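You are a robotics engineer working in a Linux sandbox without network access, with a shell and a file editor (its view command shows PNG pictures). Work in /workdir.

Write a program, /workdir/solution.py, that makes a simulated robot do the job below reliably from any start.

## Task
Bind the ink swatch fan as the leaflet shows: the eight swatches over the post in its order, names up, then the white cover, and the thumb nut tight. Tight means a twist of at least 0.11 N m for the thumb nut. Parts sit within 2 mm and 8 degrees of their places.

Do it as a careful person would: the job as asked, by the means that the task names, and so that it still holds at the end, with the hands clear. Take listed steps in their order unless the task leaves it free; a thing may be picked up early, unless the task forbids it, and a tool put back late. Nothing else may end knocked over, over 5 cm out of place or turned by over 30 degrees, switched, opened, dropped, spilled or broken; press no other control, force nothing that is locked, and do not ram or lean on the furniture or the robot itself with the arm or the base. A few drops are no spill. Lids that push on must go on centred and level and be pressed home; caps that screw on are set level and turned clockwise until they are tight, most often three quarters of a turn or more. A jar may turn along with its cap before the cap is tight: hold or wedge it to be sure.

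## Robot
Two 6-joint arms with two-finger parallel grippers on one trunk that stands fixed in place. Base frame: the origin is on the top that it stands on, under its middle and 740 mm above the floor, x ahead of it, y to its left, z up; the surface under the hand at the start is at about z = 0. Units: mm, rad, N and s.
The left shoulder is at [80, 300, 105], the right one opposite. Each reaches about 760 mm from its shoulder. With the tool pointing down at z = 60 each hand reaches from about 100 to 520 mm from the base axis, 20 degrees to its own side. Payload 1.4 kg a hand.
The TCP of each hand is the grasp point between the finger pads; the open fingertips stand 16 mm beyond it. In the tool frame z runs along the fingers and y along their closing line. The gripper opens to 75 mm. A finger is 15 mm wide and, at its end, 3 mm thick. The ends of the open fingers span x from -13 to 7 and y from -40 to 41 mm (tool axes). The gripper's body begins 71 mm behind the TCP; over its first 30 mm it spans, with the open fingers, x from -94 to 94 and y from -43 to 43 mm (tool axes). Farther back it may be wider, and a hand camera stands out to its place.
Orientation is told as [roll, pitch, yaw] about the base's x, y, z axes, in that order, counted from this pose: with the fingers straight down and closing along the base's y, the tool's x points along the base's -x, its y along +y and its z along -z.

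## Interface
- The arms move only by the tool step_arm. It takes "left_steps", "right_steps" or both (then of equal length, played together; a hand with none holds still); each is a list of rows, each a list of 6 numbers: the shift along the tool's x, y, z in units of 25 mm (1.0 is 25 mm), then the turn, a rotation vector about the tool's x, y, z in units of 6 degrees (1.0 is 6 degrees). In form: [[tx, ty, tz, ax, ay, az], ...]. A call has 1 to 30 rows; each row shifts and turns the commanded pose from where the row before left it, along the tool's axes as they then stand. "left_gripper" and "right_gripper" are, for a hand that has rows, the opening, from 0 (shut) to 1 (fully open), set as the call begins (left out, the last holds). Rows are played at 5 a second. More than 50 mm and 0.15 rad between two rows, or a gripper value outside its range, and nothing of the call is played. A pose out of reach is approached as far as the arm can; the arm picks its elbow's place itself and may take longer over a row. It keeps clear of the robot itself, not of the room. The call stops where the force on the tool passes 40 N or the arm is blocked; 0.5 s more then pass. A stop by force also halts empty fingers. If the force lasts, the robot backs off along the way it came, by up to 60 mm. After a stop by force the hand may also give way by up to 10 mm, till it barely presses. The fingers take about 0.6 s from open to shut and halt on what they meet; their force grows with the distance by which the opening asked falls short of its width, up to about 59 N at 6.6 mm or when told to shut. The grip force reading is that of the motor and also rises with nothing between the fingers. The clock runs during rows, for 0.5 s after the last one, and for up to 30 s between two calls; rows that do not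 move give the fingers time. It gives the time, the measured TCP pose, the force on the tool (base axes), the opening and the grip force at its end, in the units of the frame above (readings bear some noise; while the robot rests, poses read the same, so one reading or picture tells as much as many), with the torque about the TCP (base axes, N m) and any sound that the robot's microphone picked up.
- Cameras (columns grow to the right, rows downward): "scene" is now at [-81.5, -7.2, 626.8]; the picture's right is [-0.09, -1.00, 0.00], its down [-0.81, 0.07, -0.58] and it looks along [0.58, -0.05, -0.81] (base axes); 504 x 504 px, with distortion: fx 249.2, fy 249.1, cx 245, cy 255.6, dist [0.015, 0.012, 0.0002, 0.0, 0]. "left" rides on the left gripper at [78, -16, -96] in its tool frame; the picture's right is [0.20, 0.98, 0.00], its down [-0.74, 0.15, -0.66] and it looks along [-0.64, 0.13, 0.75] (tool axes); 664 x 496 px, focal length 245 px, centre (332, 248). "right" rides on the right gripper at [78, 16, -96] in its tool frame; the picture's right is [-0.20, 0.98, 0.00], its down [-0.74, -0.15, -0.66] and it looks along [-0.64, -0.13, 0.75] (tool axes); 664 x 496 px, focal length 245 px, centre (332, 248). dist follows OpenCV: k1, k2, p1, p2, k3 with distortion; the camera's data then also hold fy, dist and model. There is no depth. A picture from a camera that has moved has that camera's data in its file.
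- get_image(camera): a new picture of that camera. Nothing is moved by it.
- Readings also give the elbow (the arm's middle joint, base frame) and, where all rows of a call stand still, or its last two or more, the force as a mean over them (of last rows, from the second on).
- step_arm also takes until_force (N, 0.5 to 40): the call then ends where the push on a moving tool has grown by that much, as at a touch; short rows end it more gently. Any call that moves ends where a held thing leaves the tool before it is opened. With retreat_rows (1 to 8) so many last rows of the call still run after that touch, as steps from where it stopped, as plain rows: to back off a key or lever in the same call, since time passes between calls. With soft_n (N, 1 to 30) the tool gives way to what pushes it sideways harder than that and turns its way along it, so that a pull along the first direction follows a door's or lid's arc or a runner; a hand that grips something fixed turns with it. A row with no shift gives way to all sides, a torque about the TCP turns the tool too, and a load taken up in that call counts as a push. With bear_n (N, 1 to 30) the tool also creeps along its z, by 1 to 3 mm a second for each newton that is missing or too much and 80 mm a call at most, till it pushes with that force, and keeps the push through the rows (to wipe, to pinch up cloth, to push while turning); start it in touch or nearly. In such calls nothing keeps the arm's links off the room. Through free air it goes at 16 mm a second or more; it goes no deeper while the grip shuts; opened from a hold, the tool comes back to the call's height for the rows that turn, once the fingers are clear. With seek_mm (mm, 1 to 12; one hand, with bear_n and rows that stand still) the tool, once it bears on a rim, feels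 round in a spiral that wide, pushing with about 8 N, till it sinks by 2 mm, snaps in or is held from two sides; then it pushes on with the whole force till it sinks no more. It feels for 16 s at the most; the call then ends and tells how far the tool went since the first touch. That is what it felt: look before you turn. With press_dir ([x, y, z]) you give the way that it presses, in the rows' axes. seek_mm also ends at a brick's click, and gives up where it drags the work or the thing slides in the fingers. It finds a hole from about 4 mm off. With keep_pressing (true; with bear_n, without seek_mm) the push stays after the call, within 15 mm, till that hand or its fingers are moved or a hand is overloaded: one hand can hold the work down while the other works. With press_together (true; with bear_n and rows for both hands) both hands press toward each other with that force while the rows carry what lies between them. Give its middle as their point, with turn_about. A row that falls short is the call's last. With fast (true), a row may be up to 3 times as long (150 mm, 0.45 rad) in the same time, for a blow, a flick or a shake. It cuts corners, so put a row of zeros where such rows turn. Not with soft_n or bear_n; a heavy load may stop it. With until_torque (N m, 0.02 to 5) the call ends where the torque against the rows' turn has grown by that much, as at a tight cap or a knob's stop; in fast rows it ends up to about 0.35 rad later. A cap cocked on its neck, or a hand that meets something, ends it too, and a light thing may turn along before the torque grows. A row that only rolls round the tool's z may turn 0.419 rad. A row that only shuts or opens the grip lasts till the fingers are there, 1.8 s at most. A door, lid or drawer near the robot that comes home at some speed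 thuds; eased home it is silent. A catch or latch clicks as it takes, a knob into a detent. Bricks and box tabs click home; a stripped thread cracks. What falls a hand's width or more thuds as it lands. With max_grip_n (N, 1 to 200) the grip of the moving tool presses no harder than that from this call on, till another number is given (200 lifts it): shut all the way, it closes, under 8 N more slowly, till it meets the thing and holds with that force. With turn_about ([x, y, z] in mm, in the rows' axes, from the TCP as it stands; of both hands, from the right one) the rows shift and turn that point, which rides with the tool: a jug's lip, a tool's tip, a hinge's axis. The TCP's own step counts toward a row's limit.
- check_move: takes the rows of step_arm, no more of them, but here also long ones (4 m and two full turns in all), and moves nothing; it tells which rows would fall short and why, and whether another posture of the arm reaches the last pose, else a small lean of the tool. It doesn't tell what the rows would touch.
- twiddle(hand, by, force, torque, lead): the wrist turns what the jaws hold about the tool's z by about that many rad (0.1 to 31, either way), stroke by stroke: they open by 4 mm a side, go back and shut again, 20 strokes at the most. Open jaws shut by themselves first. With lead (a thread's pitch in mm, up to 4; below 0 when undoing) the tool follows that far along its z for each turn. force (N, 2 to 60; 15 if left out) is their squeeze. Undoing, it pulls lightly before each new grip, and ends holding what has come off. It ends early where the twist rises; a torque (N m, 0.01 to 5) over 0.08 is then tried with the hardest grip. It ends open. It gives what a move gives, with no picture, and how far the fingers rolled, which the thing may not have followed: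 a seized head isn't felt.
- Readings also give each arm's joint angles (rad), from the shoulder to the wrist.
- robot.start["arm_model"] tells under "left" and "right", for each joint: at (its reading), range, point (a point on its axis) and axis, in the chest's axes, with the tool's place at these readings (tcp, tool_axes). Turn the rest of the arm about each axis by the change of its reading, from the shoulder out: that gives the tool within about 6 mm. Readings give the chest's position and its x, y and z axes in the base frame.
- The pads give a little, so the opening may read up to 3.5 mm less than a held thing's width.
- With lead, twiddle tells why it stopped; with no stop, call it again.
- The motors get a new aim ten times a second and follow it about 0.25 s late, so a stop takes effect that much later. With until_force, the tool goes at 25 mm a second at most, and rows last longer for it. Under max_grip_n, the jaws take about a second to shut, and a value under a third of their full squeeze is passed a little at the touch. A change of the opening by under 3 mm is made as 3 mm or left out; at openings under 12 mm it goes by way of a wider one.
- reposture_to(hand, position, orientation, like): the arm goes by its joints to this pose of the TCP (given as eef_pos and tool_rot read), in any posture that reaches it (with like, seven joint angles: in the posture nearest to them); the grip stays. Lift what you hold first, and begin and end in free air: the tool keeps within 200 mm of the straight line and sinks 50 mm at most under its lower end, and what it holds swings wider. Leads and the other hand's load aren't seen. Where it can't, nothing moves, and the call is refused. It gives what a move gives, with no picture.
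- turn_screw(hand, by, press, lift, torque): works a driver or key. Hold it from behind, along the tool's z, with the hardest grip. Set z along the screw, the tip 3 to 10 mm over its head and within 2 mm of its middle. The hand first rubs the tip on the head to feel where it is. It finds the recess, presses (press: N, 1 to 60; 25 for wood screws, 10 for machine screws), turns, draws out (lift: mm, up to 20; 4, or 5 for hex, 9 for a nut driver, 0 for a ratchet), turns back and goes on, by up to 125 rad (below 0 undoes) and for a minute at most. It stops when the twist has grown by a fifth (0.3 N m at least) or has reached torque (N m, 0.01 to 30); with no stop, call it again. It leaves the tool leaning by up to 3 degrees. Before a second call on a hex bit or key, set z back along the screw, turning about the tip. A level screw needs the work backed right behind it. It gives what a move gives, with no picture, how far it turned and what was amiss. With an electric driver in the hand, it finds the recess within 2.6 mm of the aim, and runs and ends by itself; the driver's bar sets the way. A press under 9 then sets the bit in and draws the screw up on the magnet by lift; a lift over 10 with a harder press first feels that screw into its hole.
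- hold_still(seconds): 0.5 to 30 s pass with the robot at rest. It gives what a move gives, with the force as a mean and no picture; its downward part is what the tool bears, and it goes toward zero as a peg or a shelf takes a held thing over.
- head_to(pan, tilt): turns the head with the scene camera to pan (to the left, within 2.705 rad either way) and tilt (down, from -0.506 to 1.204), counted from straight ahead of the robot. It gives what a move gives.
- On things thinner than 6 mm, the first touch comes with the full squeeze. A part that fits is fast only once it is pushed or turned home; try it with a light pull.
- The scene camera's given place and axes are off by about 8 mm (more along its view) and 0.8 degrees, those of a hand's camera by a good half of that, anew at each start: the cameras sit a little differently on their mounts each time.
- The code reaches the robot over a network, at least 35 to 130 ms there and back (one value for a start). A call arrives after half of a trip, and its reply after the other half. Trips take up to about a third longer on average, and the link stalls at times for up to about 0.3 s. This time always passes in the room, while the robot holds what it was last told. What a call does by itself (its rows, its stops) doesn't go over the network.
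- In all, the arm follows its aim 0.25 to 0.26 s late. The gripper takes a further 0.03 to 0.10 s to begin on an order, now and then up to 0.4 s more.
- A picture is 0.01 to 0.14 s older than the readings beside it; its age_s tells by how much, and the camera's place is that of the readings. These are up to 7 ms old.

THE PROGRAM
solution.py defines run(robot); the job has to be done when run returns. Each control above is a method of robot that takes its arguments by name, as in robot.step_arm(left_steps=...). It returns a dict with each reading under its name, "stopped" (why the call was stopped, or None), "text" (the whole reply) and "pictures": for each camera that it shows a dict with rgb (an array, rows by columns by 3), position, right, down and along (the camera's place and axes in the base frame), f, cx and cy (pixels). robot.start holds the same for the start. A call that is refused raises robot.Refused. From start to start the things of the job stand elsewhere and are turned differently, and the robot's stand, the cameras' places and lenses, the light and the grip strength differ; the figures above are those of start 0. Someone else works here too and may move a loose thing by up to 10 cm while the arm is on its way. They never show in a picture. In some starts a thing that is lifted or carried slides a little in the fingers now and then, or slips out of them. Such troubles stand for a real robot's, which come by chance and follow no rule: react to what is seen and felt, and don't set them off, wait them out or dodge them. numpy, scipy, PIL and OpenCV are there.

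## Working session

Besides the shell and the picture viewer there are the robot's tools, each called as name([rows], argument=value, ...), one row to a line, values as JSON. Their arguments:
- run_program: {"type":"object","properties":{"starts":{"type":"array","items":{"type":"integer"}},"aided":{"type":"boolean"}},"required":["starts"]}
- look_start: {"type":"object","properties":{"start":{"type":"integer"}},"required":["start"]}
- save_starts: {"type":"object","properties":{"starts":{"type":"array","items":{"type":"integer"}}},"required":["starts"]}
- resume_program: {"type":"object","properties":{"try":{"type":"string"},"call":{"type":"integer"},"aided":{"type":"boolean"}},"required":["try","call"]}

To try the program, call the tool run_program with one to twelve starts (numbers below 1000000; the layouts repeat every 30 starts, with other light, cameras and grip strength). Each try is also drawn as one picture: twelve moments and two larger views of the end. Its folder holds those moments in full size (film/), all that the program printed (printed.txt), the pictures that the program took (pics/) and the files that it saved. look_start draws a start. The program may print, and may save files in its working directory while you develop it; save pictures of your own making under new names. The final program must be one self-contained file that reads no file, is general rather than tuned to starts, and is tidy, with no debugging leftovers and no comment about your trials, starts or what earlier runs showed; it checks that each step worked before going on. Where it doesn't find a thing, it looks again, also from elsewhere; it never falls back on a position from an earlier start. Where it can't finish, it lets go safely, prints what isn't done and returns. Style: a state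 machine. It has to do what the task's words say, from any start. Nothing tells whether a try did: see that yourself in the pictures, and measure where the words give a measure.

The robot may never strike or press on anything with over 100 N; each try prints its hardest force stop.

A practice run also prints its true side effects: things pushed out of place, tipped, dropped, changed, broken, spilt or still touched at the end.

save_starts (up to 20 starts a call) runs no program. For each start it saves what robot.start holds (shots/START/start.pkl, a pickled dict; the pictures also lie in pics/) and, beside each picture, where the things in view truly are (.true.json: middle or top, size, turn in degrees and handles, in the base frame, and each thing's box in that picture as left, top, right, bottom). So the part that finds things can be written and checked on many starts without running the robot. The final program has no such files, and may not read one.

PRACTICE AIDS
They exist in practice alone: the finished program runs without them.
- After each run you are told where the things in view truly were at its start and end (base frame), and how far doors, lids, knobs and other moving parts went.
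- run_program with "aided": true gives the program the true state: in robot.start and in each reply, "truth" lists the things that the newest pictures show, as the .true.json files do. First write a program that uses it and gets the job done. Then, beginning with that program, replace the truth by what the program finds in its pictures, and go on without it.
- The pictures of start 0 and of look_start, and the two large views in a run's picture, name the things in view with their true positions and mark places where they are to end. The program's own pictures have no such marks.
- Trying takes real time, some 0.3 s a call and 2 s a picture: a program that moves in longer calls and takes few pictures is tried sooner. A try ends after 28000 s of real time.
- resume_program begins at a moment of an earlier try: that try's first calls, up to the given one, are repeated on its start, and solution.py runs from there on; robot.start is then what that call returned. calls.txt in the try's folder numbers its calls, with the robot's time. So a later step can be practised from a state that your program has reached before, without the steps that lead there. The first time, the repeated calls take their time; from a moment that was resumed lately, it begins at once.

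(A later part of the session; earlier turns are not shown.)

```bash
cd /workdir && cat src/f_job.py; cat dev/shim.py
```

```text
# ---------------------------------------------------------------- the job

GRIP_FORCE = 25.0
TURNING_FORCE = 35.0    # the pads slip on the nut at well over the twist asked for
TIGHT = 0.16            # N m beyond the wrist's friction; the task asks for 0.11
THREAD_PITCH = 1.0
PRESS_DEPTH = 3.0       # how far a command goes into a surface to keep a light push on it
MAX_ATTEMPTS, MAX_TOUCHES, MAX_STROKES = 12, 14, 30
HEAD_POSES = ((0.0, 0.95), (0.45, 0.95), (-0.45, 0.95), (0.0, 0.7))
LOOKOUTS = ((-30, -190), (40, -150), (30, 220), (-40, 160))     # from the jig
FAR_LOOKOUTS = ((-110, 0), (40, 0), (-90, -300), (70, -300), (70, 320), (-90, 320))


class Job:
    """A state machine: each state is a method that returns the next one, or None at the end."""

    def __init__(self, robot):
        self.robot = robot
        self.arms = [Arm(robot, "left"), Arm(robot, "right")]
        self.arm = self.arms[0]     # the one at work
        self.table = self.planner = self.grasp = self.place = None
        self.attempts = dict.fromkeys(PARTS, 0)
        self.strokes = []           # the wrist's twist as read along each stroke on the nut
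        self.tight = False

    @property
    def name(self):
        """The part that is next."""
        return PARTS[len(self.table.bound)]

    @property
    def part(self):
        return self.table.loose.get(self.name)

    def attempt(self):
        """Count another attempt at the next part; False when there have been too many."""
        self.attempts[self.name] += 1
        return self.attempts[self.name] <= MAX_ATTEMPTS

    def step(self, state):
        try:
            return state()
        except (Interrupted, self.robot.Refused) as reason:
            print(f"{state.__name__}: {reason}")
            if state == self.give_up:
                return self.report
            return self.recover if self.table and self.attempt() else self.give_up

    # ------------------------------------------------------------ moves and looks

    def travel(self, arm, tool, **options):
        """Go up, across and down to a pose, with the other arm out of the way."""
        for other in self.arms:
            if other is not arm and np.linalg.norm(other.tool[:2, 3] - tool[:2, 3]) < 330:
                self.park(other)
        self.arm = arm
        arm.arrive(raised(arm.tool, arm.held), raised(tool, arm.held), tool, **options)

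    def park(self, arm):
        home = pose((230, 440 * arm.outside, 140), TOOL_DOWN)
        if np.linalg.norm(arm.tool[:3, 3] - home[:3, 3]) > 30:
            arm.move(shifted(raised(arm.tool), 15 * UP), home, step=35)

    def look_at(self, point, variant=0):
        """Look at a point on the table with a hand camera; other variants look from elsewhere."""
        arm, tool = self.planner.lookout(point, variant)
        self.travel(arm, tool, opening=FULL_OPENING)
        return self.table.observe(arm)

    def look_from_above(self):
        for arm in self.arms:
            self.park(arm)
        return self.robot.get_image(camera="scene")["pictures"]["scene"]

    def check_load(self):
        """Look at the held part; interrupts the state if it is gone or can't be made out."""
        if not (self.arm.holds() and any("load" in self.table.observe(self.arm).seen for _ in range(2))):
            raise Interrupted(f"the {self.name} part isn't as it was in the fingers")

    def release(self):
        self.arm.grip(clear_opening(self.name))
        self.arm.held = None
        self.arm.move(raised(self.arm.tool))

    def on_post(self, bottom, aim=(0, 0, 0)):
        """The tool's pose that holds the load level around the post, its underside at a height."""
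        held, seat = self.arm.held, self.planner.seat(self.name).frame
        seat = shifted(seat, aim + (bottom + held.shape.size[2] - seat[2, 3]) * UP)
        if self.name == "nut":
            seat = flat_pose(*seat[:3, 3], yaw_of(self.arm.pointing(seat[:3, 3]) @ held.frame))
        return seat @ inverse(held.frame)

    def miss(self):
        """Where the load's hole opens, counted from the top of the post."""
        load = self.arm.loads[0]
        mouth = carry(load.frame, (HOLE_AT * (load.name != "nut"), 0, -load.shape.size[2]))
        return mouth - self.table.post

    # ------------------------------------------------------------ finding things

    def survey(self):
        """Map the table with the scene camera."""
        for pan, tilt in HEAD_POSES:
            self.robot.head_to(pan=pan, tilt=tilt)
            self.table = survey(self.look_from_above())
            if self.table:
                self.planner = Planner(self.table, self.arms)
                return self.calibrate
        return self.give_up

    def calibrate(self):
        """Look over the board with both hands, which shows how far their readings are off."""
        for offset in LOOKOUTS:
            self.table.find_missing(self.look_at(self.table.jig[:3, 3] + (*offset, 0)))
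        return self.locate

    def locate(self):
        """Make sure that a hand camera has seen the next part and which end has the hole."""
        for variant in range(3):
            if self.part is None or self.part.known:
                break
            self.look_at(self.part.position, variant)
        if self.part and self.part.known:
            return self.plan
        self.table.reject(self.name)
        return self.search

    def search(self):
        """Look for a part that isn't where it was: from above, then with the hands."""
        if not self.attempt():
            return self.give_up
        self.table.find_missing(self.table.scene_view(self.look_from_above()))
        for offset in LOOKOUTS + FAR_LOOKOUTS:
            if self.part:
                return self.locate
            self.table.find_missing(self.look_at(self.table.jig[:3, 3] + (*offset, 0)))
        self.table.rejected.clear()
        return self.locate

    # ------------------------------------------------------------ carrying

    def plan(self):
        """Choose a grasp, and a place to lay the part out if it can't go straight to the post."""
        if not self.attempt():
            return self.give_up
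        plan = self.planner.plan(self.part)
        if plan is None:
            self.table.doubt(self.name)
            return self.locate
        self.grasp, self.place = plan
        log("plan", self.name, self.grasp.arm.side, round(np.degrees(self.grasp.pitch)), self.grasp.along, None if self.place is None else (self.place[:3, 3], round(np.degrees(yaw_of(self.place)))))
        return self.pick

    def pick(self):
        """Bring the fingers beside the part, shut them and lift it."""
        arm, planned = self.grasp.arm, self.part
        floor, normal = self.planner.floor(planned), planned.frame[:3, 2]
        self.travel(arm, shifted(self.grasp.tool(planned, floor), 22 * normal),
                    opening=clear_opening(self.name))
        for approach in range(5):
            seen = self.name in self.table.observe(arm).seen
            if not seen or np.abs(self.part.corners() - planned.corners()).max() > 10:
                if not seen:
                    self.table.doubt(self.name)
                arm.move(raised(arm.tool))
                return self.locate
            tool = self.grasp.tool(self.part, floor)
            miss = twist_between(arm.tool, shifted(tool, 5 * normal))
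            if np.linalg.norm(miss[:3]) < 2.2 and np.linalg.norm(miss[3:]) < 0.015:
                break
            arm.arrive(shifted(tool, 5 * normal))
        else:
            raise Interrupted(f"the hand doesn't get to the {self.name} part")
        on_floor = carry(tool, FINGER_ENDS)[:, 2].min() < floor + 0.5
        arm.sink(shifted(tool, -PRESS_DEPTH * on_floor * UP))
        arm.grip(0, rows=5, max_grip_n=GRIP_FORCE)
        log("grip", approach, arm.opening, arm.reading("grasp_force"), tw(twist_between(tool, arm.tool)))
        part = self.table.loose.pop(self.name)
        arm.held = part.at(inverse(arm.tool) @ part.frame)
        if arm.holds():
            arm.move(shifted(arm.tool, 25 * UP), step=10)
        self.check_load()
        log("in hand", arm.held.frame[:3, 3])
        return self.thread if self.place is None else self.lay_out

    def lay_out(self):
        """Lay the part down on the board, to take it again by a better hold."""
        arm = self.arm

        def tool():
            level = self.place @ inverse(arm.held.frame)
            return shifted(level, max(BOARD_TOP + 1 - carry(level, FINGER_ENDS)[:, 2].min(), 0) * UP)

        self.travel(arm, shifted(tool(), 12 * UP))
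        self.check_load()
        arm.sink(tool())
        self.table.loose[self.name] = arm.held.at(self.place, ROUGHLY)
        self.release()
        self.table.observe(arm)
        log("laid", self.part.known, tw(twist_between(self.place, self.part.frame)))
        return self.locate

    def recover(self):
        """After a stop or a slip: go on with what the hand still holds, or else look for it."""
        arm = self.arm
        if self.table.nut:
            arm.grip(clear_opening("nut"))
            arm.held = None
            arm.move(raised(arm.tool))
            return self.regrip
        if arm.holds():
            arm.move(raised(arm.tool, arm.held), step=10)
            if "load" in self.table.observe(arm).seen and self.place is None:
                return self.thread
            self.place = self.planner.place_for(arm)
            return self.give_up if self.place is None else self.lay_out
        near_post = arm.held and np.linalg.norm(self.miss()[:2]) < 30
        self.release()
        return self.confirm if near_post else self.locate

    # ------------------------------------------------------------ binding

    def thread(self):
        """Let the hole down on the post in light touches till it slips over."""
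        arm, is_nut = self.arm, self.name == "nut"
        self.travel(arm, self.on_post(POST_TOP + 9))
        self.check_load()
        bias = np.zeros(3)
        for touch in range(MAX_TOUCHES):
            sweep = 0.25 * np.sqrt(max(touch - 3, 0)) * np.array([np.cos(2.4 * touch), np.sin(2.4 * touch), 0])
            aim = bias + sweep
            if arm.solve(self.on_post(POST_TOP))[1] < 0:
                break
            for _ in range(3):
                arm.arrive(self.on_post(POST_TOP + 4, aim))
                if np.linalg.norm((self.miss() - aim)[:2]) < 1.0:
                    break
            arm.sink(self.on_post(POST_TOP - 7, aim), step=1)
            if -4 < self.miss()[2] < -1.5 and not is_nut:
                arm.sink(self.on_post(POST_TOP - 10, aim), step=1)
            self.check_load()
            miss, lean = self.miss(), tilt_of(arm.loads[0].frame)
            log("touch", miss, "aim", aim, round(np.degrees(lean), 1), arm.reading("ft_force"), arm.held.frame[:3, 3])
            if miss[2] < (-2 if is_nut else -3.5):
                if np.linalg.norm(miss[:2]) < 3 and (is_nut or lean < np.radians(3)):
                    return self.start_nut if is_nut else self.lower
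            elif abs(miss[2]) < 2:
                # The part rests on the post, so its seen height tells how deep the camera misjudges it.
                ray = self.table.post - arm.camera[:3, 3]
                bias += 0.6 * (np.clip(ray * miss[2] / ray[2], -2, 2) - bias)
        self.place = self.planner.place_for(arm)
        return self.give_up if self.place is None else self.lay_out

    def lower(self):
        """Guide the plate down between the pins and let it go just over the stack."""
        arm, stack = self.arm, self.table.top.position[2]
        low = self.on_post(stack)
        arm.sink(shifted(low, (stack + 1 - carry(low, FINGER_ENDS)[:, 2].min()) * UP), step=3)
        self.check_load()
        log("lowered", self.miss()[:2], tw(twist_between(self.planner.seat(self.name).frame, arm.loads[0].frame)), arm.reading("ft_force"))
        if tilt_of(arm.loads[0].frame) > np.radians(5):
            raise Interrupted(f"the {self.name} part is caught on a pin")
        self.release()
        return self.confirm

    def confirm(self):
        """See that the part lies at its place on the post."""
        seat = self.planner.seat(self.name)
        for variant in range(3):
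            view = self.look_at(seat.position, variant) if variant else self.table.observe(self.arm)
            if self.table.accept(view, seat):
                log("bound", tw(twist_between(self.table.jig, seat.frame)))
                return self.regrip if self.table.nut else self.locate
        return self.search

    def start_nut(self):
        """The nut has caught on the thread; from here on it is turned and never lifted."""
        nut = self.arm.loads[0]
        self.table.nut = nut.at(flat_pose(*self.table.post[:2], nut.position[2], 0), ON_POST)
        self.arm.held = None
        self.arm.grip(0, rows=1, max_grip_n=TURNING_FORCE)
        return self.turn_nut

    def turn_nut(self):
        """One clockwise stroke under a light push, cut short when the twist shows the nut tight."""
        arm, post = self.arm, self.table.post
        start = arm.tool
        room = wrap(yaw_of(start) - yaw_of(arm.pointing(post))) - self.planner.roll_range(arm)[0]
        angles = np.linspace(0, room, 2 + int(room / 0.125))
        idle = np.median(sum(self.strokes[:4], []) or [0.1])
        twists = []
        for section in np.array_split(angles, 1 + len(angles) // 7):
            arm.follow([pose(post - (PRESS_DEPTH + THREAD_PITCH * angle / (2 * np.pi)) * UP,
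                             turn(-angle * UP)) @ shifted(start, -post) for angle in section])
            twists.append(arm.reading("torque")[2])
            self.tight = sum(twist > idle + TIGHT for twist in twists) >= 2
            if self.tight:
                break
        log("stroke", round(room, 2), twists, arm.opening, arm.tool[:3, 3] - post, "idle", idle)
        self.strokes.append(twists)
        self.table.nut.frame = shifted(self.table.nut.frame, -THREAD_PITCH * room / (2 * np.pi) * UP)
        arm.grip(clear_opening("nut") + 8, rows=2)
        return self.regrip

    def regrip(self):
        """Turn the open hand back and look at the nut: it is done, or is taken for another stroke."""
        arm, nut = self.arm, self.table.nut
        last_roll = self.planner.roll_range(arm)[1]

        def around(roll, lift=0.0):
            return arm.pointing(nut.position + (TIP[2] - 6 + lift) * UP, 0, roll)

        if np.linalg.norm(arm.tool[:3, 3] - around(0)[:3, 3]) > 12:
            self.travel(arm, around(0, 20), opening=clear_opening("nut") + 8)
        roll = wrap(yaw_of(arm.tool) - yaw_of(around(0)))
        arm.follow([around(r, 3) for r in np.linspace(roll, last_roll, 3 + int((last_roll - roll) / 0.13))])
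        arm.arrive(around(last_roll))
        seen = "nut" in self.table.observe(arm).seen
        gap = nut.position[2] - NUT_HEIGHT - self.table.top.position[2]
        log("nut", seen, round(gap, 1), arm.tool[:3, 3] - around(last_roll)[:3, 3])
        if seen and self.tight and gap < 2:
            return self.finish
        self.tight = False
        if len(self.strokes) >= MAX_STROKES:
            return self.give_up
        arm.grip(0, rows=4, max_grip_n=TURNING_FORCE)
        if abs(arm.opening - grip_width("nut")) > 3:
            raise Interrupted("the nut isn't between the fingers")
        return self.turn_nut

    # ------------------------------------------------------------ ending

    def finish(self):
        for arm in self.arms:
            self.park(arm)
        return self.report

    def give_up(self):
        """Set down what is held, on whatever lies under it, and take the hands away."""
        arm = self.arm
        if arm.holds():
            corners = arm.loads[0].corners()
            drop = (corners[:, 2] - self.table.heights(corners)).min()
            arm.move(shifted(arm.tool, (3 - drop) * UP), step=5)
        arm.grip(FULL_OPENING)
        arm.held = None
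        return self.finish

    def report(self):
        left = PARTS[len(self.table.bound):] if self.table else PARTS
        if self.tight:
            print("The fan is bound and its nut is tight.")
        elif self.table and self.table.nut:
            print("Not done: the nut is on the post, but not known to be tight.")
        else:
            print("Not done: these parts are not on the post:", ", ".join(left))


def run(robot):
    job = Job(robot)
    state = job.survey
    while state:
        state = job.step(state)


# ---- development only
import pickle, time, os, traceback
np.set_printoptions(suppress=True, linewidth=220, precision=2)
def tw(t): return np.r_[t[:3], np.degrees(t[3:])].round(1)
class Rec:
    def __init__(s, robot): s.r=robot; s.start=robot.start; s.Refused=robot.Refused; s.calls=[]; s.n=0; s.t=0
    def __getattr__(s, name):
        def f(**kw):
            r=getattr(s.r,name)(**kw); s.n+=1; s.t=r.get('time_s',s.t)
            s.calls.append((name,kw,{**r,'pictures':{c:{k:v for k,v in p.items() if k!='rgb'} for c,p in r.get('pictures',{}).items()}}))
            if r.get('stopped'): log('STOPPED',name,r['stopped'])
            if name not in('step_arm','get_image') or any(k in kw for k in('bear_n','until_force','until_torque')): log('TEXT',name,[l for l in r['text'].split('\n') if not l.startswith(('left_','right_','chest','head','time'))])
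            for k in r:
                if 'sound' in k and r[k]: log('SOUND',r[k])
            return r
        return f
REC=None; FIX=[]
_print=print
def print(*a): _print(*a); log('PRINT',*a)
LOG=[]
def log(*a): LOG.append(' '.join(str(x) for x in (f'[{REC.n} {REC.t:.0f}s]',*a))); open('log.txt','a').write(LOG[-1]+'\n')
_observe=Table.observe
def observe(self,arm,*a,**k):
    v=_observe(self,arm,*a,**k); d=v.debug
    FIX.append((arm.side,d['joints'],d['twist'],d['remaining'],d['total'],REC.n))
    log('   see',arm.side[0],tw(d['innovation']),f"n{d['tries']}",d['total'],' '.join(f'{n[:3]}{c}/{s}' for n,(c,s) in d['matches'].items()),getattr(v,'load_match',''),d['holes'] or '')
    im=v.rgb*(0.6+0.4*v.clear[...,None]); im=cv2.resize(im[:340],None,fx=2,fy=2,interpolation=cv2.INTER_CUBIC).clip(0,255).astype(np.uint8).copy()
    for t in d['things']+([arm.held.at(v.carrier@arm.held.frame)] if arm.held else []):
        for p in v.project(carry(t.frame,t.shape.points)):
            if np.abs(p).max()<2000: cv2.circle(im,tuple(((p+.5)*2-.5).round().astype(int)),1,(0,255,255),-1)
    os.makedirs('o',exist_ok=True); cv2.imwrite(f'o/{REC.n:03d}.jpg',im[...,::-1],[cv2.IMWRITE_JPEG_QUALITY,88])
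    return v
Table.observe=observe
class _P(pickle.Pickler):
    def persistent_id(s,o):
        if o is REC: return 'REC'
        if isinstance(o,(type,np.ndarray)):
            for k,v in globals().items():
                if v is o and (isinstance(o,np.ndarray) or o.__module__==Job.__module__): return k
        for k,v in SHAPES.items():
            if v is o: return 'S:'+k
class _U(pickle.Unpickler):
    def persistent_load(s,k): return SHAPES[k[2:]] if k.startswith('S:') else globals()[k]
def save_job(job,state):
    os.makedirs('s',exist_ok=True)
    for a in job.arms: a.reply={k:v for k,v in a.reply.items() if k!='pictures'}
    with open(f's/{REC.n:03d}_{state}.pkl','wb') as f: _P(f).dump(job)
def load_job(path):
    import glob
    path=glob.glob('/workdir/runs/'+path)[0]; REC.n=int(os.path.basename(path)[:3])
    return _U(open(path,'rb')).load()
def drive(job,state,stop=None):
    while state:
        if stop and stop(job,state): return state
        save_job(job,state.__name__); log('STATE',state.__name__,job.name if job.table else '')
        state=job.step(state)
    save_job(job,"end")
def _run(robot):
    job=Job(robot); drive(job,job.survey)
def run(robot):
    global REC
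    REC=Rec(robot); t0=time.time()
    try: (experiment if 'experiment' in globals() else _run)(REC)
    except Exception: print(traceback.format_exc())
    _print('real',round(time.time()-t0),'cpu',round(time.process_time()))
    pickle.dump((robot.start,REC.calls,FIX),open('log.pkl','wb'))
```

```bash
cd /workdir && ls runs; cat dev/p.sh dev/q.sh dev/load.py dev/t_col.py dev/ed.py dev/tile.py; dev/p.sh 017_start7 | cut -c1-220 | tail -90
```

```text
003_start2
004_start0
004_start15
004_start18
005_start2
005_start3
006_start2
007_start2
008_start2
009_start2
010_start2
011_start2
012_start2
013_start2
014_start2
015_start0
015_start1
015_start15
015_start6
016_start15
017_start0
017_start1
017_start15
017_start4
017_start5
017_start7
017_start8
017_start9
#!/bin/bash
# p.sh run : printed without the 'see' lines
grep -v '   see \|STATE' /workdir/runs/$1*/log.txt | tr -s ' ' | sed 's/\[ /[/g; s/ \]/]/g'
#!/bin/bash
# q.sh run from to : log lines of a call range
awk -v a=$2 -v b=$3 '{n=substr($1,2)+0} n>=a && n<=b' /workdir/runs/$1/log.txt | tr -s ' ' | sed 's/\[ /[/g; s/ \]/]/g; s/np.float32//g' | cut -c1-${4:-190}
import pickle,json,sys,time,glob
exec(''.join(open(f).read() for f in sorted(glob.glob('/workdir/src/*.py'))))
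def log(*a): pass
np.set_printoptions(suppress=True,linewidth=220,precision=2)
def short(n): return n.replace(' swatch','').replace('fan front ','').replace('thumb ','').replace('fan back cover','back')
def truth(s): return {short(t['name']):t for t in json.load(open(f'/workdir/shots/{s}/pics/000_scene.true.json'))['things']}
def start(s): return pickle.load(open(f'/workdir/shots/{s}/start.pkl','rb'))
def tw(t): return np.r_[t[:3],np.degrees(t[3:])]
def overlay(view,things,sc=2,rows=340):
    im=view.rgb*(0.6+0.4*view.clear[...,None]); im=cv2.resize(im[:rows],None,fx=sc,fy=sc,interpolation=cv2.INTER_CUBIC).clip(0,255).astype(np.uint8).copy()
    for t in things:
        for p in view.project(carry(t.frame,t.shape.points)):
            if np.abs(p).max()<2000: cv2.circle(im,tuple(((p+.5)*sc-.5).round().astype(int)),1,(0,255,255),-1)
    return im[...,::-1]
def line(v):
    d=v.debug; return f"innov {tw(d['innovation']).round(1)} n{d['tries']} {d['total']} "+' '.join(f'{n[:3]}{c}/{s}' for n,(c,s) in d['matches'].items())+' '+' '.join(f"H{n[:3]}{np.array(h,float).round(2)}" for n,h in d['holes'].items())
import os
class _U(pickle.Unpickler):
    def persistent_load(s,k): return None if k=='REC' else SHAPES[k[2:]] if k.startswith('S:') else globals()[k]
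def rundir(r): return sorted(glob.glob(f'/workdir/runs/{r}*'))[0]
def states(r,pat='*'): return sorted(glob.glob(rundir(r)+f'/s/*_{pat}.pkl'))
def load_state(p): return _U(open(p,'rb')).load()
_cache={}
def run_pictures(r):
    if r not in _cache:
        s,calls,fix=pickle.load(open(rundir(r)+'/log.pkl','rb'))
        calls=[('pad',{},{})]*int(open(rundir(r)+'/log.txt').readline()[1:].split()[0])+calls
        files=[f for f in sorted(glob.glob(rundir(r)+'/pics/*.png'),key=lambda f:int(os.path.basename(f).split('_')[0])) if not os.path.basename(f).startswith('000')]
        idx=[i+1 for i,c in enumerate(calls) if c[0]=='get_image']
        files=files[len(files)-len(idx):]
        _cache[r]=calls,dict(zip(idx,files))
    return _cache[r]
class Replay:
    def __init__(s,r,n): s.r,s.n=r,n
    def get_image(s,camera):
        calls,files=run_pictures(s.r); p=dict(calls[s.n-1][2]['pictures'][camera]); p['rgb']=cv2.imread(files[s.n])[...,::-1].copy()
        return {'pictures':{camera:p}}
exec(open('/workdir/dev/load.py').read())
def views(r):
    s,calls,fix=pickle.load(open(rundir(r)+'/log.pkl','rb'))
    st=[(int(os.path.basename(p).split('_')[0]),p) for p in states(r)]; st.sort()
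    for side,joints,twist,rem,total,n in fix:
        after=[p for k,p in st if k>=n]
        if not after: continue
        j=load_state(after[0]); arm=j.arms[side!='left']
        k=n-2
        while calls[k][0]=='get_image': k-=1
        arm.take(calls[k][2])
        v=View(Replay(r,n).get_image(side)['pictures'][side],nudge(arm.read_pose,twist),arm.mount); v.mask_gripper(arm.opening)
        v.balance(j.table.board,j.table.solids())
        yield n,side,v,j
if __name__=='__main__':
  out=[]
  for r in sys.argv[1:]:
    for n,side,v,j in views(r):
        for t in list(j.table.loose.values())+[j.table.top]:
            if not (t.known or t.name=='back') or np.linalg.norm(t.position-v.eye)>280: continue
            f=face_features(v,t,j.table.solids())
            if len(f)>=25:
                e=find_edges(v,t,1.5,j.table.solids())
                if e[3].mean()>0.8: out.append((r,n,side,t.name,f,v.board_colour))
  pickle.dump(out,open('dev/col.pkl','wb'))
def sub(p,a,b):
    s=open(p).read(); assert s.count(a)==1,(p,a,s.count(a)); open(p,'w').write(s.replace(a,b))
def span(p,a,b,new):
    s=open(p).read(); i=s.index(a); j=s.index(b,i) if b else len(s); open(p,'w').write(s[:i]+new+s[j:])
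A,B,C,D,E,F=['/workdir/src/'+n+'.py' for n in 'a_geometry b_vision c_arm d_table e_plan f_job'.split()]
import sys,cv2,numpy as np
# usage: tile.py out cols scale files...
out,cols,sc=sys.argv[1],int(sys.argv[2]),float(sys.argv[3])
ims=[]
for f in sys.argv[4:]:
    crop=None
    if '@' in f: f,c=f.split('@'); crop=[int(x) for x in c.split(',')]
    im=cv2.imread(f)
    if crop: im=im[crop[1]:crop[3],crop[0]:crop[2]]
    im=cv2.resize(im,None,fx=sc,fy=sc,interpolation=cv2.INTER_CUBIC if sc>1 else cv2.INTER_AREA)
    cv2.putText(im,f.split('/')[-1][:-4],(3,14),0,0.5,(0,0,255),1); ims.append(im)
H=max(i.shape[0] for i in ims);W=max(i.shape[1] for i in ims)
ims=[cv2.copyMakeBorder(i,0,H-i.shape[0],0,W-i.shape[1],0) for i in ims]
while len(ims)%cols: ims.append(np.zeros_like(ims[0]))
cv2.imwrite(out,np.vstack([np.hstack(ims[i:i+cols]) for i in range(0,len(ims),cols)]))
[521 896s] touch [0.45 -1.34 -1.43] aim [0.2 -0.71 -1.16] 0.3 [2.2, -1.8, 6.0] [-41.05 0.63 16.59]
[524 902s] touch [0.29 -0.85 -1.33] aim [-0.01 -0.85 -1.33] 0.4 [3.2, -1.9, 6.7] [-40.81 0.59 16.54]
[528 909s] touch [0.81 -1.56 -1.21] aim [0.53 -0.99 -1.33] 0.5 [3.1, -2.0, 6.1] [-41.01 0.6 16.58]
[531 914s] touch [0.93 -1.32 -1.09] aim [0.11 -0.34 -1.25] 0.4 [2.2, -3.1, 5.7] [-40.96 0.59 16.53]
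[535 922s] touch [1.17 -1.49 -1.14] aim [-0.03 -1.15 -1.16] 0.3 [1.8, -1.8, 5.8] [-40.93 0.6 16.56]
[538 927s] touch [1.14 -1.43 -1.09] aim [0.72 -0.51 -1.14] 0.4 [3.8, -2.9, 6.5] [-40.93 0.57 16.57]
[542 935s] touch [0.33 -0.32 -1.15] aim [-0.37 -0.45 -1.11] 0.3 [3.0, -1.7, 6.1] [-40.84 0.56 16.61]
[545 940s] touch [1.74 -2.04 -1.07] aim [0.48 -1.3 -1.13] 0.4 [1.9, -1.4, 4.8] [-40.86 0.56 16.62]
[548 945s] touch [1.5 -0.52 -1.2] aim [0.4 0. -1.09] 0.3 [3.1, -2.9, 5.2] [-40.91 0.56 16.69]
[551 951s] touch [-0.27 -2.06 -1.05] aim [-0.45 -1.09 -1.16] 0.4 [3.0, -2.1, 7.0] [-40.95 0.54 16.65]
[554 956s] touch [1.9 -0.85 -1.03] aim [0.97 -0.84 -1.09] 0.4 [2.0, -2.1, 5.4] [-40.69 0.52 16.59]
[560 964s] refit green (104, 110) True [0.9 3.8 -0. -0. 0. 0.1]
[560 964s] laid True [0.9 3.8 0. 0. 0. 0.1]
[560 964s] plan green left 0 40.0 None
[566 972s] grip 1 37.0 21.1 [-1.7 0.9 1.8 0.2 0.1 0.2]
[568 974s] in hand [-42.1 0.52 15.68]
[574 984s] touch [-0.46 0.05 -0.51] aim [0. 0. 0.] 0.3 [2.3, -2.2, 6.1] [-42.09 0.49 15.64]
[577 989s] touch [0.27 -0.65 -0.59] aim [0.06 -0.2 -0.31] 0.2 [1.2, -2.2, 4.6] [-42.15 0.53 15.7]
[581 997s] touch [0.4 -0.36 -0.86] aim [0.08 -0.3 -0.48] 0.3 [2.4, -1.9, 6.1] [-42.26 0.58 15.89]
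[586 1006s] touch [0.76 -0.64 -0.62] aim [0.12 -0.45 -0.71] 0.4 [1.9, -2.0, 5.5] [-42.14 0.54 15.81]
[591 1016s] touch [0.12 -0.73 -0.66] aim [-0.13 -0.46 -0.65] 0.5 [1.7, -1.5, 5.3] [-42.16 0.55 15.83]
[594 1021s] touch [0.79 -1.16 -0.81] aim [0.42 -0.61 -0.66] 0.4 [3.1, -2.1, 6.0] [-42.24 0.56 15.89]
[597 1026s] touch [0.82 -1.5 -0.81] aim [0.02 -0.06 -0.75] 0.3 [2.8, -2.5, 6.2] [-42.25 0.57 15.93]
[601 1034s] touch [0.14 -1.06 -0.87] aim [-0.09 -0.94 -0.79] 0.6 [2.2, -1.2, 5.8] [-42.18 0.56 15.94]
[604 1039s] touch [0.82 -1.55 -0.74] aim [0.68 -0.33 -0.83] 0.1 [3.2, -1.5, 6.1] [-42.2 0.53 15.88]
[607 1044s] touch [0.01 -0.44 -0.88] aim [-0.43 -0.26 -0.78] 0.3 [4.4, -3.1, 6.1] [-42.23 0.54 15.94]
[610 1050s] touch [1.44 -1.29 -0.79] aim [0.43 -1.14 -0.84] 0.5 [2.8, -2.4, 6.0] [-42.21 0.53 15.88]
[613 1055s] touch [1.22 -0.45 -0.92] aim [0.35 0.16 -0.81] 0.6 [2.1, -1.5, 7.0] [-42.26 0.55 16.02]
[616 1060s] touch [-0.34 -1.7 -0.7] aim [-0.5 -0.93 -0.88] 0.1 [1.8, -2.4, 5.2] [-42.17 0.52 15.88]
[620 1068s] touch [0.79 -0.77 -0.82] aim [0.91 -0.66 -0.77] 0.3 [2.7, -2.5, 6.0] [-42.26 0.54 15.95]
[626 1076s] refit green (104, 110) True [-1.1 8.7 -0. -0. 0. 0.3]
[626 1076s] laid True [-1.1 8.7 0. 0. 0. 0.3]
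[626 1076s] plan green left 0 40.0 None
[634 1087s] grip 2 37.0 20.2 [-1.1 0.2 1.9 0.2 0. 0.1]
[636 1088s] in hand [-40.63 0.54 16.07]
[643 1101s] touch [-0.18 -1.11 -0.77] aim [0. 0. 0.] 1.1 [2.4, -2.0, 5.7] [-40.46 0.55 16.91]
[646 1106s] touch [0.28 -1.04 -0.89] aim [0.08 -0.28 -0.46] 0.5 [3.0, -2.1, 5.3] [-40.66 0.6 17.27]
[649 1111s] touch [0.03 -0.47 -0.78] aim [0.13 -0.45 -0.72] 0.3 [2.4, -2.4, 6.2] [-40.38 0.55 17.18]
[653 1118s] touch [0.51 -0.82 -0.89] aim [0.14 -0.48 -0.75] 0.5 [2.2, -1.9, 6.5] [-40.76 0.6 17.36]
[656 1124s] touch [-0.28 -0.5 -0.71] aim [-0.1 -0.57 -0.83] 0.5 [-0.7, 1.5, 3.4] [-40.74 0.55 17.37]
[659 1129s] touch [0.86 -0.82 -0.82] aim [0.44 -0.68 -0.76] 0.2 [2.5, -1.9, 7.1] [-40.77 0.59 17.48]
[663 1136s] touch [0.28 -0.13 -1.02] aim [0.03 -0.1 -0.8] 0.1 [2.2, -1.2, 5.1] [-40.56 0.59 17.51]
[668 1146s] touch [0.12 -1.78 -1.06] aim [-0.06 -1.04 -0.93] 0.4 [4.0, -1.2, 6.3] [-40.55 0.59 17.53]
[671 1151s] touch [0.13 -1.11 -0.98] aim [0.71 -0.45 -1.01] 0.3 [1.4, -0.3, 3.9] [-40.86 0.63 17.62]
[674 1156s] touch [-0.42 -0.74 -1.31] aim [-0.38 -0.4 -0.99] 1.3 [4.0, -3.0, 7.2] [-40.56 0.59 18.43]
[678 1164s] touch [-0.16 -2.5 -1.11] aim [0.5 -1.36 -1.18] 0.6 [1.7, -1.8, 5.8] [-40.84 0.58 18.46]
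[682 1171s] touch [0.94 -0.58 -1.27] aim [0.43 -0.07 -1.14] 0.7 [3.9, -2.4, 7.7] [-40.62 0.59 18.95]
[685 1176s] touch [-0.32 -1.45 -0.88] aim [-0.43 -1.2 -1.22] 0.3 [3.3, -2.4, 6.6] [-40.87 0.51 18.74]
[688 1182s] touch [1.26 -0.62 -0.95] aim [0.96 -0.86 -1.01] 0.5 [4.6, -2.3, 7.2] [-40.62 0.56 19.06]
[694 1190s] refit green (104, 110) True [-0.8 7.8 -0. -0. 0. 0.]
[694 1190s] laid True [-0.8 7.8 0. 0. 0. 0.]
[694 1190s] plan green left 0 40.0 None
[700 1198s] grip 1 37.0 21.7 [-1.2 0.8 1.8 0.4 -0.1 0.1]
[702 1200s] in hand [-41.29 0.53 16.1]
[709 1212s] touch [0.86 -6.32 0.04] aim [0. 0. 0.] 0.1 [0.7, 1.2, 0.0] [-41.17 0.62 16.34]
[714 1221s] touch [0.67 -6.74 -0.83] aim [-0. 0.01 0.03] 0.3 [1.2, -0.4, 3.4] [-41.4 0.6 16.41]
[719 1230s] touch [0.85 -7.44 -0.93] aim [0.08 -0.27 -0.49] 0.3 [0.2, -0.5, 2.0] [-41.27 0.58 16.46]
[724 1240s] touch [1.57 -7.26 -0.9] aim [0.13 -0.42 -0.76] 0.5 [1.3, -1.2, 2.9] [-41.31 0.54 16.56]
[729 1249s] touch [2.26 -8.09 -1.08] aim [-0.11 -0.5 -0.84] 0.3 [0.2, -0.2, 2.8] [-41.51 0.6 16.77]
[734 1258s] touch [2.6 -8.17 -1.01] aim [0.45 -0.73 -0.98] 0.2 [-0.3, -0.7, 2.2] [-41.48 0.57 16.91]
[739 1267s] touch [2.23 -7.4 -1.06] aim [0.04 -0.14 -1.] 0.3 [2.1, 0.7, 2.4] [-41.39 0.55 16.93]
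[744 1277s] touch [2.53 -8.64 -0.92] aim [-0.07 -1.02 -1.04] 0.0 [0.6, 0.1, 2.9] [-41.45 0.55 16.94]
[749 1286s] touch [3.37 -7.87 -0.87] aim [0.67 -0.35 -0.97] 0.6 [1.7, -1.1, 3.4] [-41.4 0.52 17.22]
[754 1295s] touch [2.17 -8.28 -1.05] aim [-0.43 -0.28 -0.91] 0.0 [1.1, -1.1, 3.1] [-41.48 0.55 17.4]
[759 1304s] touch [4.19 -8.95 -0.98] aim [0.44 -1.17 -1.] 0.2 [0.2, -0.6, 2.9] [-41.48 0.53 17.45]
[764 1314s] touch [3.58 -7.47 -0.91] aim [0.36 0.11 -0.98] 0.2 [0.7, -0.5, 3.9] [-41.47 0.53 17.37]
[769 1323s] touch [3.23 -8.56 -0.81] aim [-0.51 -0.92 -0.94] 0.1 [1.4, -1.7, 4.3] [-41.42 0.5 17.36]
[774 1332s] touch [6.12 -9.07 -1.04] aim [0.9 -0.67 -0.86] 0.8 [2.5, -1.9, 5.2] [-41.51 0.52 17.96]
[780 1340s] refit green (104, 110) True [2.1 1.6 0. -0. 0. 0.3]
[780 1340s] laid True [2.1 1.6 0. 0. 0. 0.3]
[780 1340s] plan green left 0 40.0 None
[786 1348s] grip 1 37.0 21.7 [-0.8 0.6 1.7 0.3 0. 0.3]
[788 1350s] in hand [-41.3 0.25 16.17]
[795 1362s] touch [-0.55 -7.6 0.8] aim [0. 0. 0.] 0.1 [0.0, 0.3, 0.7] [-41.41 0.44 16.66]
[800 1372s] touch [-0.1 -3.45 -1.5] aim [-0.09 0.26 0.48] 0.2 [2.2, -1.7, 4.3] [-41.43 0.46 16.77]
[806 1382s] touch [-0.49 -1.05 -1.59] aim [0.13 -0.43 -0.71] 1.2 [2.9, -2.6, 7.2] [-41.47 0.47 17.1]
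[810 1390s] touch [0.92 -1.59 -1.53] aim [0.23 -0.74 -1.24] 0.4 [2.4, -2.2, 6.4] [-41.38 0.51 17.19]
[814 1396s] touch [0.91 -1.18 -1.44] aim [0.01 -0.91 -1.41] 1.0 [2.8, -1.6, 7.1] [-41.42 0.46 17.28]
[818 1404s] touch [-0.32 -1.07 -1.36] aim [0.56 -1.07 -1.43] 0.2 [2.1, -2.2, 5.8] [-41.37 0.47 17.29]
[822 1411s] touch [-0.8 -0.92 -1.48] aim [0.14 -0.46 -1.39] 0.3 [2.8, -1.7, 7.3] [-41.45 0.49 17.35]
[826 1418s] touch [0.9 -1.46 -1.43] aim [0.04 -1.36 -1.45] 2.6 [3.0, -3.4, 7.7] [-41.07 0.46 18.47]
[830 1425s] touch [0.74 -1.7 -1.23] aim [0.79 -0.71 -1.44] 0.3 [3.5, -2.5, 6.2] [-41.49 0.52 18.6]
[833 1430s] touch [-0.51 -0.4 -1.] aim [-0.32 -0.63 -1.31] 0.4 [2.8, -2.4, 6.8] [-41.5 0.46 18.49]
[836 1436s] touch [0.13 -1.08 -1.03] aim [0.5 -1.37 -1.13] 0.2 [2.8, -1.8, 6.3] [-41.57 0.47 18.58]
[839 1441s] touch [0.35 0.93 -0.91] aim [0.42 -0.07 -1.07] 0.3 [-0.3, 0.2, 4.4] [-41.48 0.45 18.49]
[843 1449s] touch [-0.55 -0.81 -0.87] aim [-0.47 -1.07 -0.97] 0.3 [2.2, -3.0, 8.0] [-41.48 0.45 18.44]
[846 1454s] touch [0.87 -0.56 -1.13] aim [0.95 -0.81 -0.91] 0.3 [3.0, -1.2, 6.2] [-41.58 0.51 18.59]
[852 1462s] refit green (104, 110) True [0.8 10. 0. -0. -0. 0.1]
[852 1462s] laid True [0.8 10. 0. 0. 0. 0.1]
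[854 1467s] PRINT Not done: these parts are not on the post: green, blue, purple, brown, grey, cover, nut
```

```bash
cd /workdir && grep -n "green" runs/017_start7/log.txt | grep -v "STATE" | head -12 | cut -c1-260; grep "'green'" runs/017_start7/log.txt | cut -c1-260; grep "'grey'" runs/017_start9/log.txt | cut -c1-300; ls runs/017_start7/o | head -80 | tr '\n' ' '
```

```text
6:[4 7s] find green 0.5 [306.79 320.85]
13:[4 7s] survey {'board': (267, 270), 'back': (89, 96), 'red': (96, 96), 'orange': (95, 96), 'yellow': (96, 96), 'green': (96, 96), 'blue': (96, 96), 'purple': (92, 96), 'brown': (96, 96), 'nut': (55, 62), 'grey': (95, 96), 'cover': (96, 96)}
18:[10 23s]    see l [ 5.1 -1.4  2.2 -0.2  0.1 -2.2] n1 [524 548] boa65/66 blo58/62 bac46/48 red37/37 ora64/65 gre44/49 pur74/80 gre40/45 cov96/96  {'red': (None, -1.4), 'orange': (True, 0.71), 'green': (None, -1.54), 'purple': (True, 0.89), 'grey': (None, -1.
19:[13 30s]    see l [ 1.6  0.6 -0.1  0.4 -0.   0. ] n1 [907 970] boa90/90 blo73/91 bac62/82 red92/92 ora110/110 yel72/72 gre74/85 blu38/39 pur43/43 bro101/102 gre81/90 cov71/74  {'red': (True, -2.46), 'green': (True, -0.11), 'grey': (True, 1.41)}
24:[15 34s]    see l [ 1.1  0.7 -0.7  0.5 -0.2  0. ] n1 [450 480] boa80/80 blo50/60 bac59/66 red109/110 ora24/24 gre58/70 bro32/32 gre38/38  {'green': (True, 1.21)}
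110:[101 182s] plan green left 15 0 (array([296.22,  56.11,  12.  ]), 75)
119:[115 206s] refit green (108, 110) True [1.6 0.1 0.  0.  0.  0.2]
124:[115 206s] plan green left 0 40.0 None
163:[178 317s] refit green (104, 110) True [-0.5 -0.3  0.  -0.   0.   0.1]
168:[178 317s] plan green left 0 40.0 None
207:[240 423s] refit green (104, 110) True [ 0.3  0.7  0.  -0.   0.   0.4]
212:[240 423s] plan green left 0 40.0 None
[4 7s] survey {'board': (267, 270), 'back': (89, 96), 'red': (96, 96), 'orange': (95, 96), 'yellow': (96, 96), 'green': (96, 96), 'blue': (96, 96), 'purple': (92, 96), 'brown': (96, 96), 'nut': (55, 62), 'grey': (95, 96), 'cover': (96, 96)}
[10 23s]    see l [ 5.1 -1.4  2.2 -0.2  0.1 -2.2] n1 [524 548] boa65/66 blo58/62 bac46/48 red37/37 ora64/65 gre44/49 pur74/80 gre40/45 cov96/96  {'red': (None, -1.4), 'orange': (True, 0.71), 'green': (None, -1.54), 'purple': (True, 0.89), 'grey': (None, -1.16)
[13 30s]    see l [ 1.6  0.6 -0.1  0.4 -0.   0. ] n1 [907 970] boa90/90 blo73/91 bac62/82 red92/92 ora110/110 yel72/72 gre74/85 blu38/39 pur43/43 bro101/102 gre81/90 cov71/74  {'red': (True, -2.46), 'green': (True, -0.11), 'grey': (True, 1.41)}
[15 34s]    see l [ 1.1  0.7 -0.7  0.5 -0.2  0. ] n1 [450 480] boa80/80 blo50/60 bac59/66 red109/110 ora24/24 gre58/70 bro32/32 gre38/38  {'green': (True, 1.21)}
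[4 7s] survey {'board': (273, 282), 'back': (93, 96), 'red': (96, 96), 'orange': (95, 96), 'yellow': (96, 96), 'green': (95, 96), 'blue': (96, 96), 'purple': (96, 96), 'brown': (85, 96), 'nut': (54, 62), 'grey': (95, 96), 'cover': (96, 96)}
[10 23s]    see l [ 6.9 -1.8  2.4  1.1  1.2 -1. ] n1 [721 777] boa69/70 blo82/92 bac81/87 red65/65 ora61/61 yel23/45 gre43/43 pur84/84 bro66/77 gre51/57 cov96/96  {'red': (True, -1.38), 'orange': (None, 0.52), 'green': (None, -0.81), 'purple': (True, 0.03), 'grey': (True, -1.05), 'cover': (False, -1
006.jpg 008.jpg 010.jpg 013.jpg 015.jpg 017.jpg 021.jpg 023.jpg 026.jpg 028.jpg 031.jpg 033.jpg 035.jpg 039.jpg 042.jpg 046.jpg 049.jpg 051.jpg 055.jpg 058.jpg 062.jpg 064.jpg 067.jpg 070.jpg 072.jpg 076.jpg 078.jpg 082.jpg 085.jpg 087.jpg 091.jpg 093.jpg 096.jpg 098.jpg 101.jpg 103.jpg 105.jpg 109.jpg 111.jpg 115.jpg 118.jpg 120.jpg 124.jpg 126.jpg 129.jpg 132.jpg 135.jpg 138.jpg 141.jpg 144.jpg 147.jpg 151.jpg 155.jpg 158.jpg 161.jpg 164.jpg 168.jpg 172.jpg 174.jpg 178.jpg 180.jpg 182.jpg 186.jpg 188.jpg 191.jpg 194.jpg 197.jpg 200.jpg 203.jpg 206.jpg 209.jpg 212.jpg 216.jpg 221.jpg 224.jpg 228.jpg 231.jpg 234.jpg 236.jpg 240.jpg 
```

```bash
cd /workdir && python3 dev/tile.py view/t.png 2 0.72 runs/017_start7/o/013.jpg runs/017_start7/o/015.jpg runs/017_start7/o/103.jpg runs/017_start7/o/118.jpg runs/017_start7/o/126.jpg runs/017_start7/o/042.jpg; dev/q.sh 017_start7 95 130 230
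```

```text
[96 177s] see l [-0.3 0.2 0.2 -0. -0.1 -0.] n1 [145 157] boa66/66 blo48/60 ora14/14 blu17/17 ((103, 110), np.float64(1.0)) 
[96 177s] touch [-0.35 -0.54 -5.22] aim [0. 0. 0.] 0.2 [0.1, 0.2, 1.6] [-39.1 0.35 15.48]
[96 177s] STATE lower yellow
[98 179s] see l [0. 0.1 -0.1 0. 0.1 -0.] n1 [117 135] boa58/58 blo59/77 ora0/0 ((104, 110), np.float64(1.0)) 
[98 179s] lowered [-0.41 -0.1] [-0.4 -0.1 1.4 0.3 -0.2 0.] [0.5, -0.3, 2.4]
[100 182s] STATE confirm yellow
[101 182s] see l [0. -1.3 -0.8 0.1 -0.1 -0.1] n2 [243 321] boa64/64 blo68/94 ora58/110 blu31/31 bro22/22 
[101 182s] accept {'yellow': (105, 110)} 1.0 True [-0.08 -1.14 0.01] [-0. -0. 0.11]
[101 182s] bound [-0.1 -1.1 6. 0. 0. 0.1]
[101 182s] STATE locate green
[101 182s] STATE plan green
[101 182s] plan green left 15 0 (array([296.22, 56.11, 12.]), 75)
[101 182s] STATE pick green
[103 188s] see l [0.7 -2.7 0.4 0.4 -0.5 0.1] n1 [274 299] boa42/42 blo32/41 gre106/110 pur22/22 gre72/84 
[105 190s] see l [0.3 0.4 0.3 -0.5 -0. 0.1] n1 [243 251] boa40/40 gre107/110 pur13/13 gre83/88 
[107 194s] grip 1 37.2 21.8 [-0.5 0.5 -0.2 0.3 0.2 -0.1]
[109 195s] see l [-0.2 -0.5 -0. -0.5 -0.2 -0.] n1 [206 210] boa46/46 blo42/42 pur4/4 gre99/103 cov15/15 ((99, 110), np.float64(0.99)) 
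[109 195s] in hand [1.07 0.12 10.25]
[109 195s] STATE lay_out green
[111 202s] see l [0.3 1.8 0.5 0.3 0.1 -0.1] n1 [136 159] boa24/24 blo40/45 yel72/90 ((99, 110), np.float64(1.0)) 
[115 206s] refit green (108, 110) True [1.6 0.1 0. 0. 0. 0.2]
[115 206s] see l [-1.5 -0.7 -0.4 -0. -0.1 -0.1] n1 [222 237] boa43/43 blo54/64 yel66/70 blu32/33 bro27/27 
[115 206s] laid True [1.6 0.1 0. 0. 0. 0.2]
[115 206s] STATE locate green
[115 206s] STATE plan green
[115 206s] plan green left 0 40.0 None
[115 206s] STATE pick green
[118 215s] see l [0.9 0.5 -0.3 0.4 -0.2 0.1] n1 [267 282] boa39/39 blo48/53 yel63/67 bro13/13 gre104/110 
[120 217s] see l [0.3 0.1 -0.2 -0. -0. -0.] n1 [233 254] boa29/29 blo47/53 yel54/62 gre103/110 
[122 221s] grip 1 37.0 20.8 [-0.5 0.6 1.8 0.3 0.2 0.2]
[124 223s] see l [-0.2 -0.4 -0.1 0. -0.1 -0.1] n1 [160 173] boa42/42 blo46/53 yel72/78 ((102, 110), np.float64(1.0)) 
[124 223s] in hand [-40.83 0.56 16.]
[124 223s] STATE thread green
[126 226s] see l [0.2 0.1 0.5 -0. 0.1 0.1] n1 [198 210] boa73/73 blo56/62 yel15/20 blu31/31 bro23/24 ((96, 110), np.float64(1.0)) 
[129 231s] see l [0.1 0. 0.2 -0. 0.1 -0.1] n1 [141 160] boa67/67 blo45/60 yel11/14 blu18/19 ((92, 110), np.float64(1.0)) 
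[129 231s] touch [0.17 0.87 -0.6] aim [0. 0. 0.] 0.4 [0.6, -0.3, 5.8] [-40.66 0.56 16.28]
```

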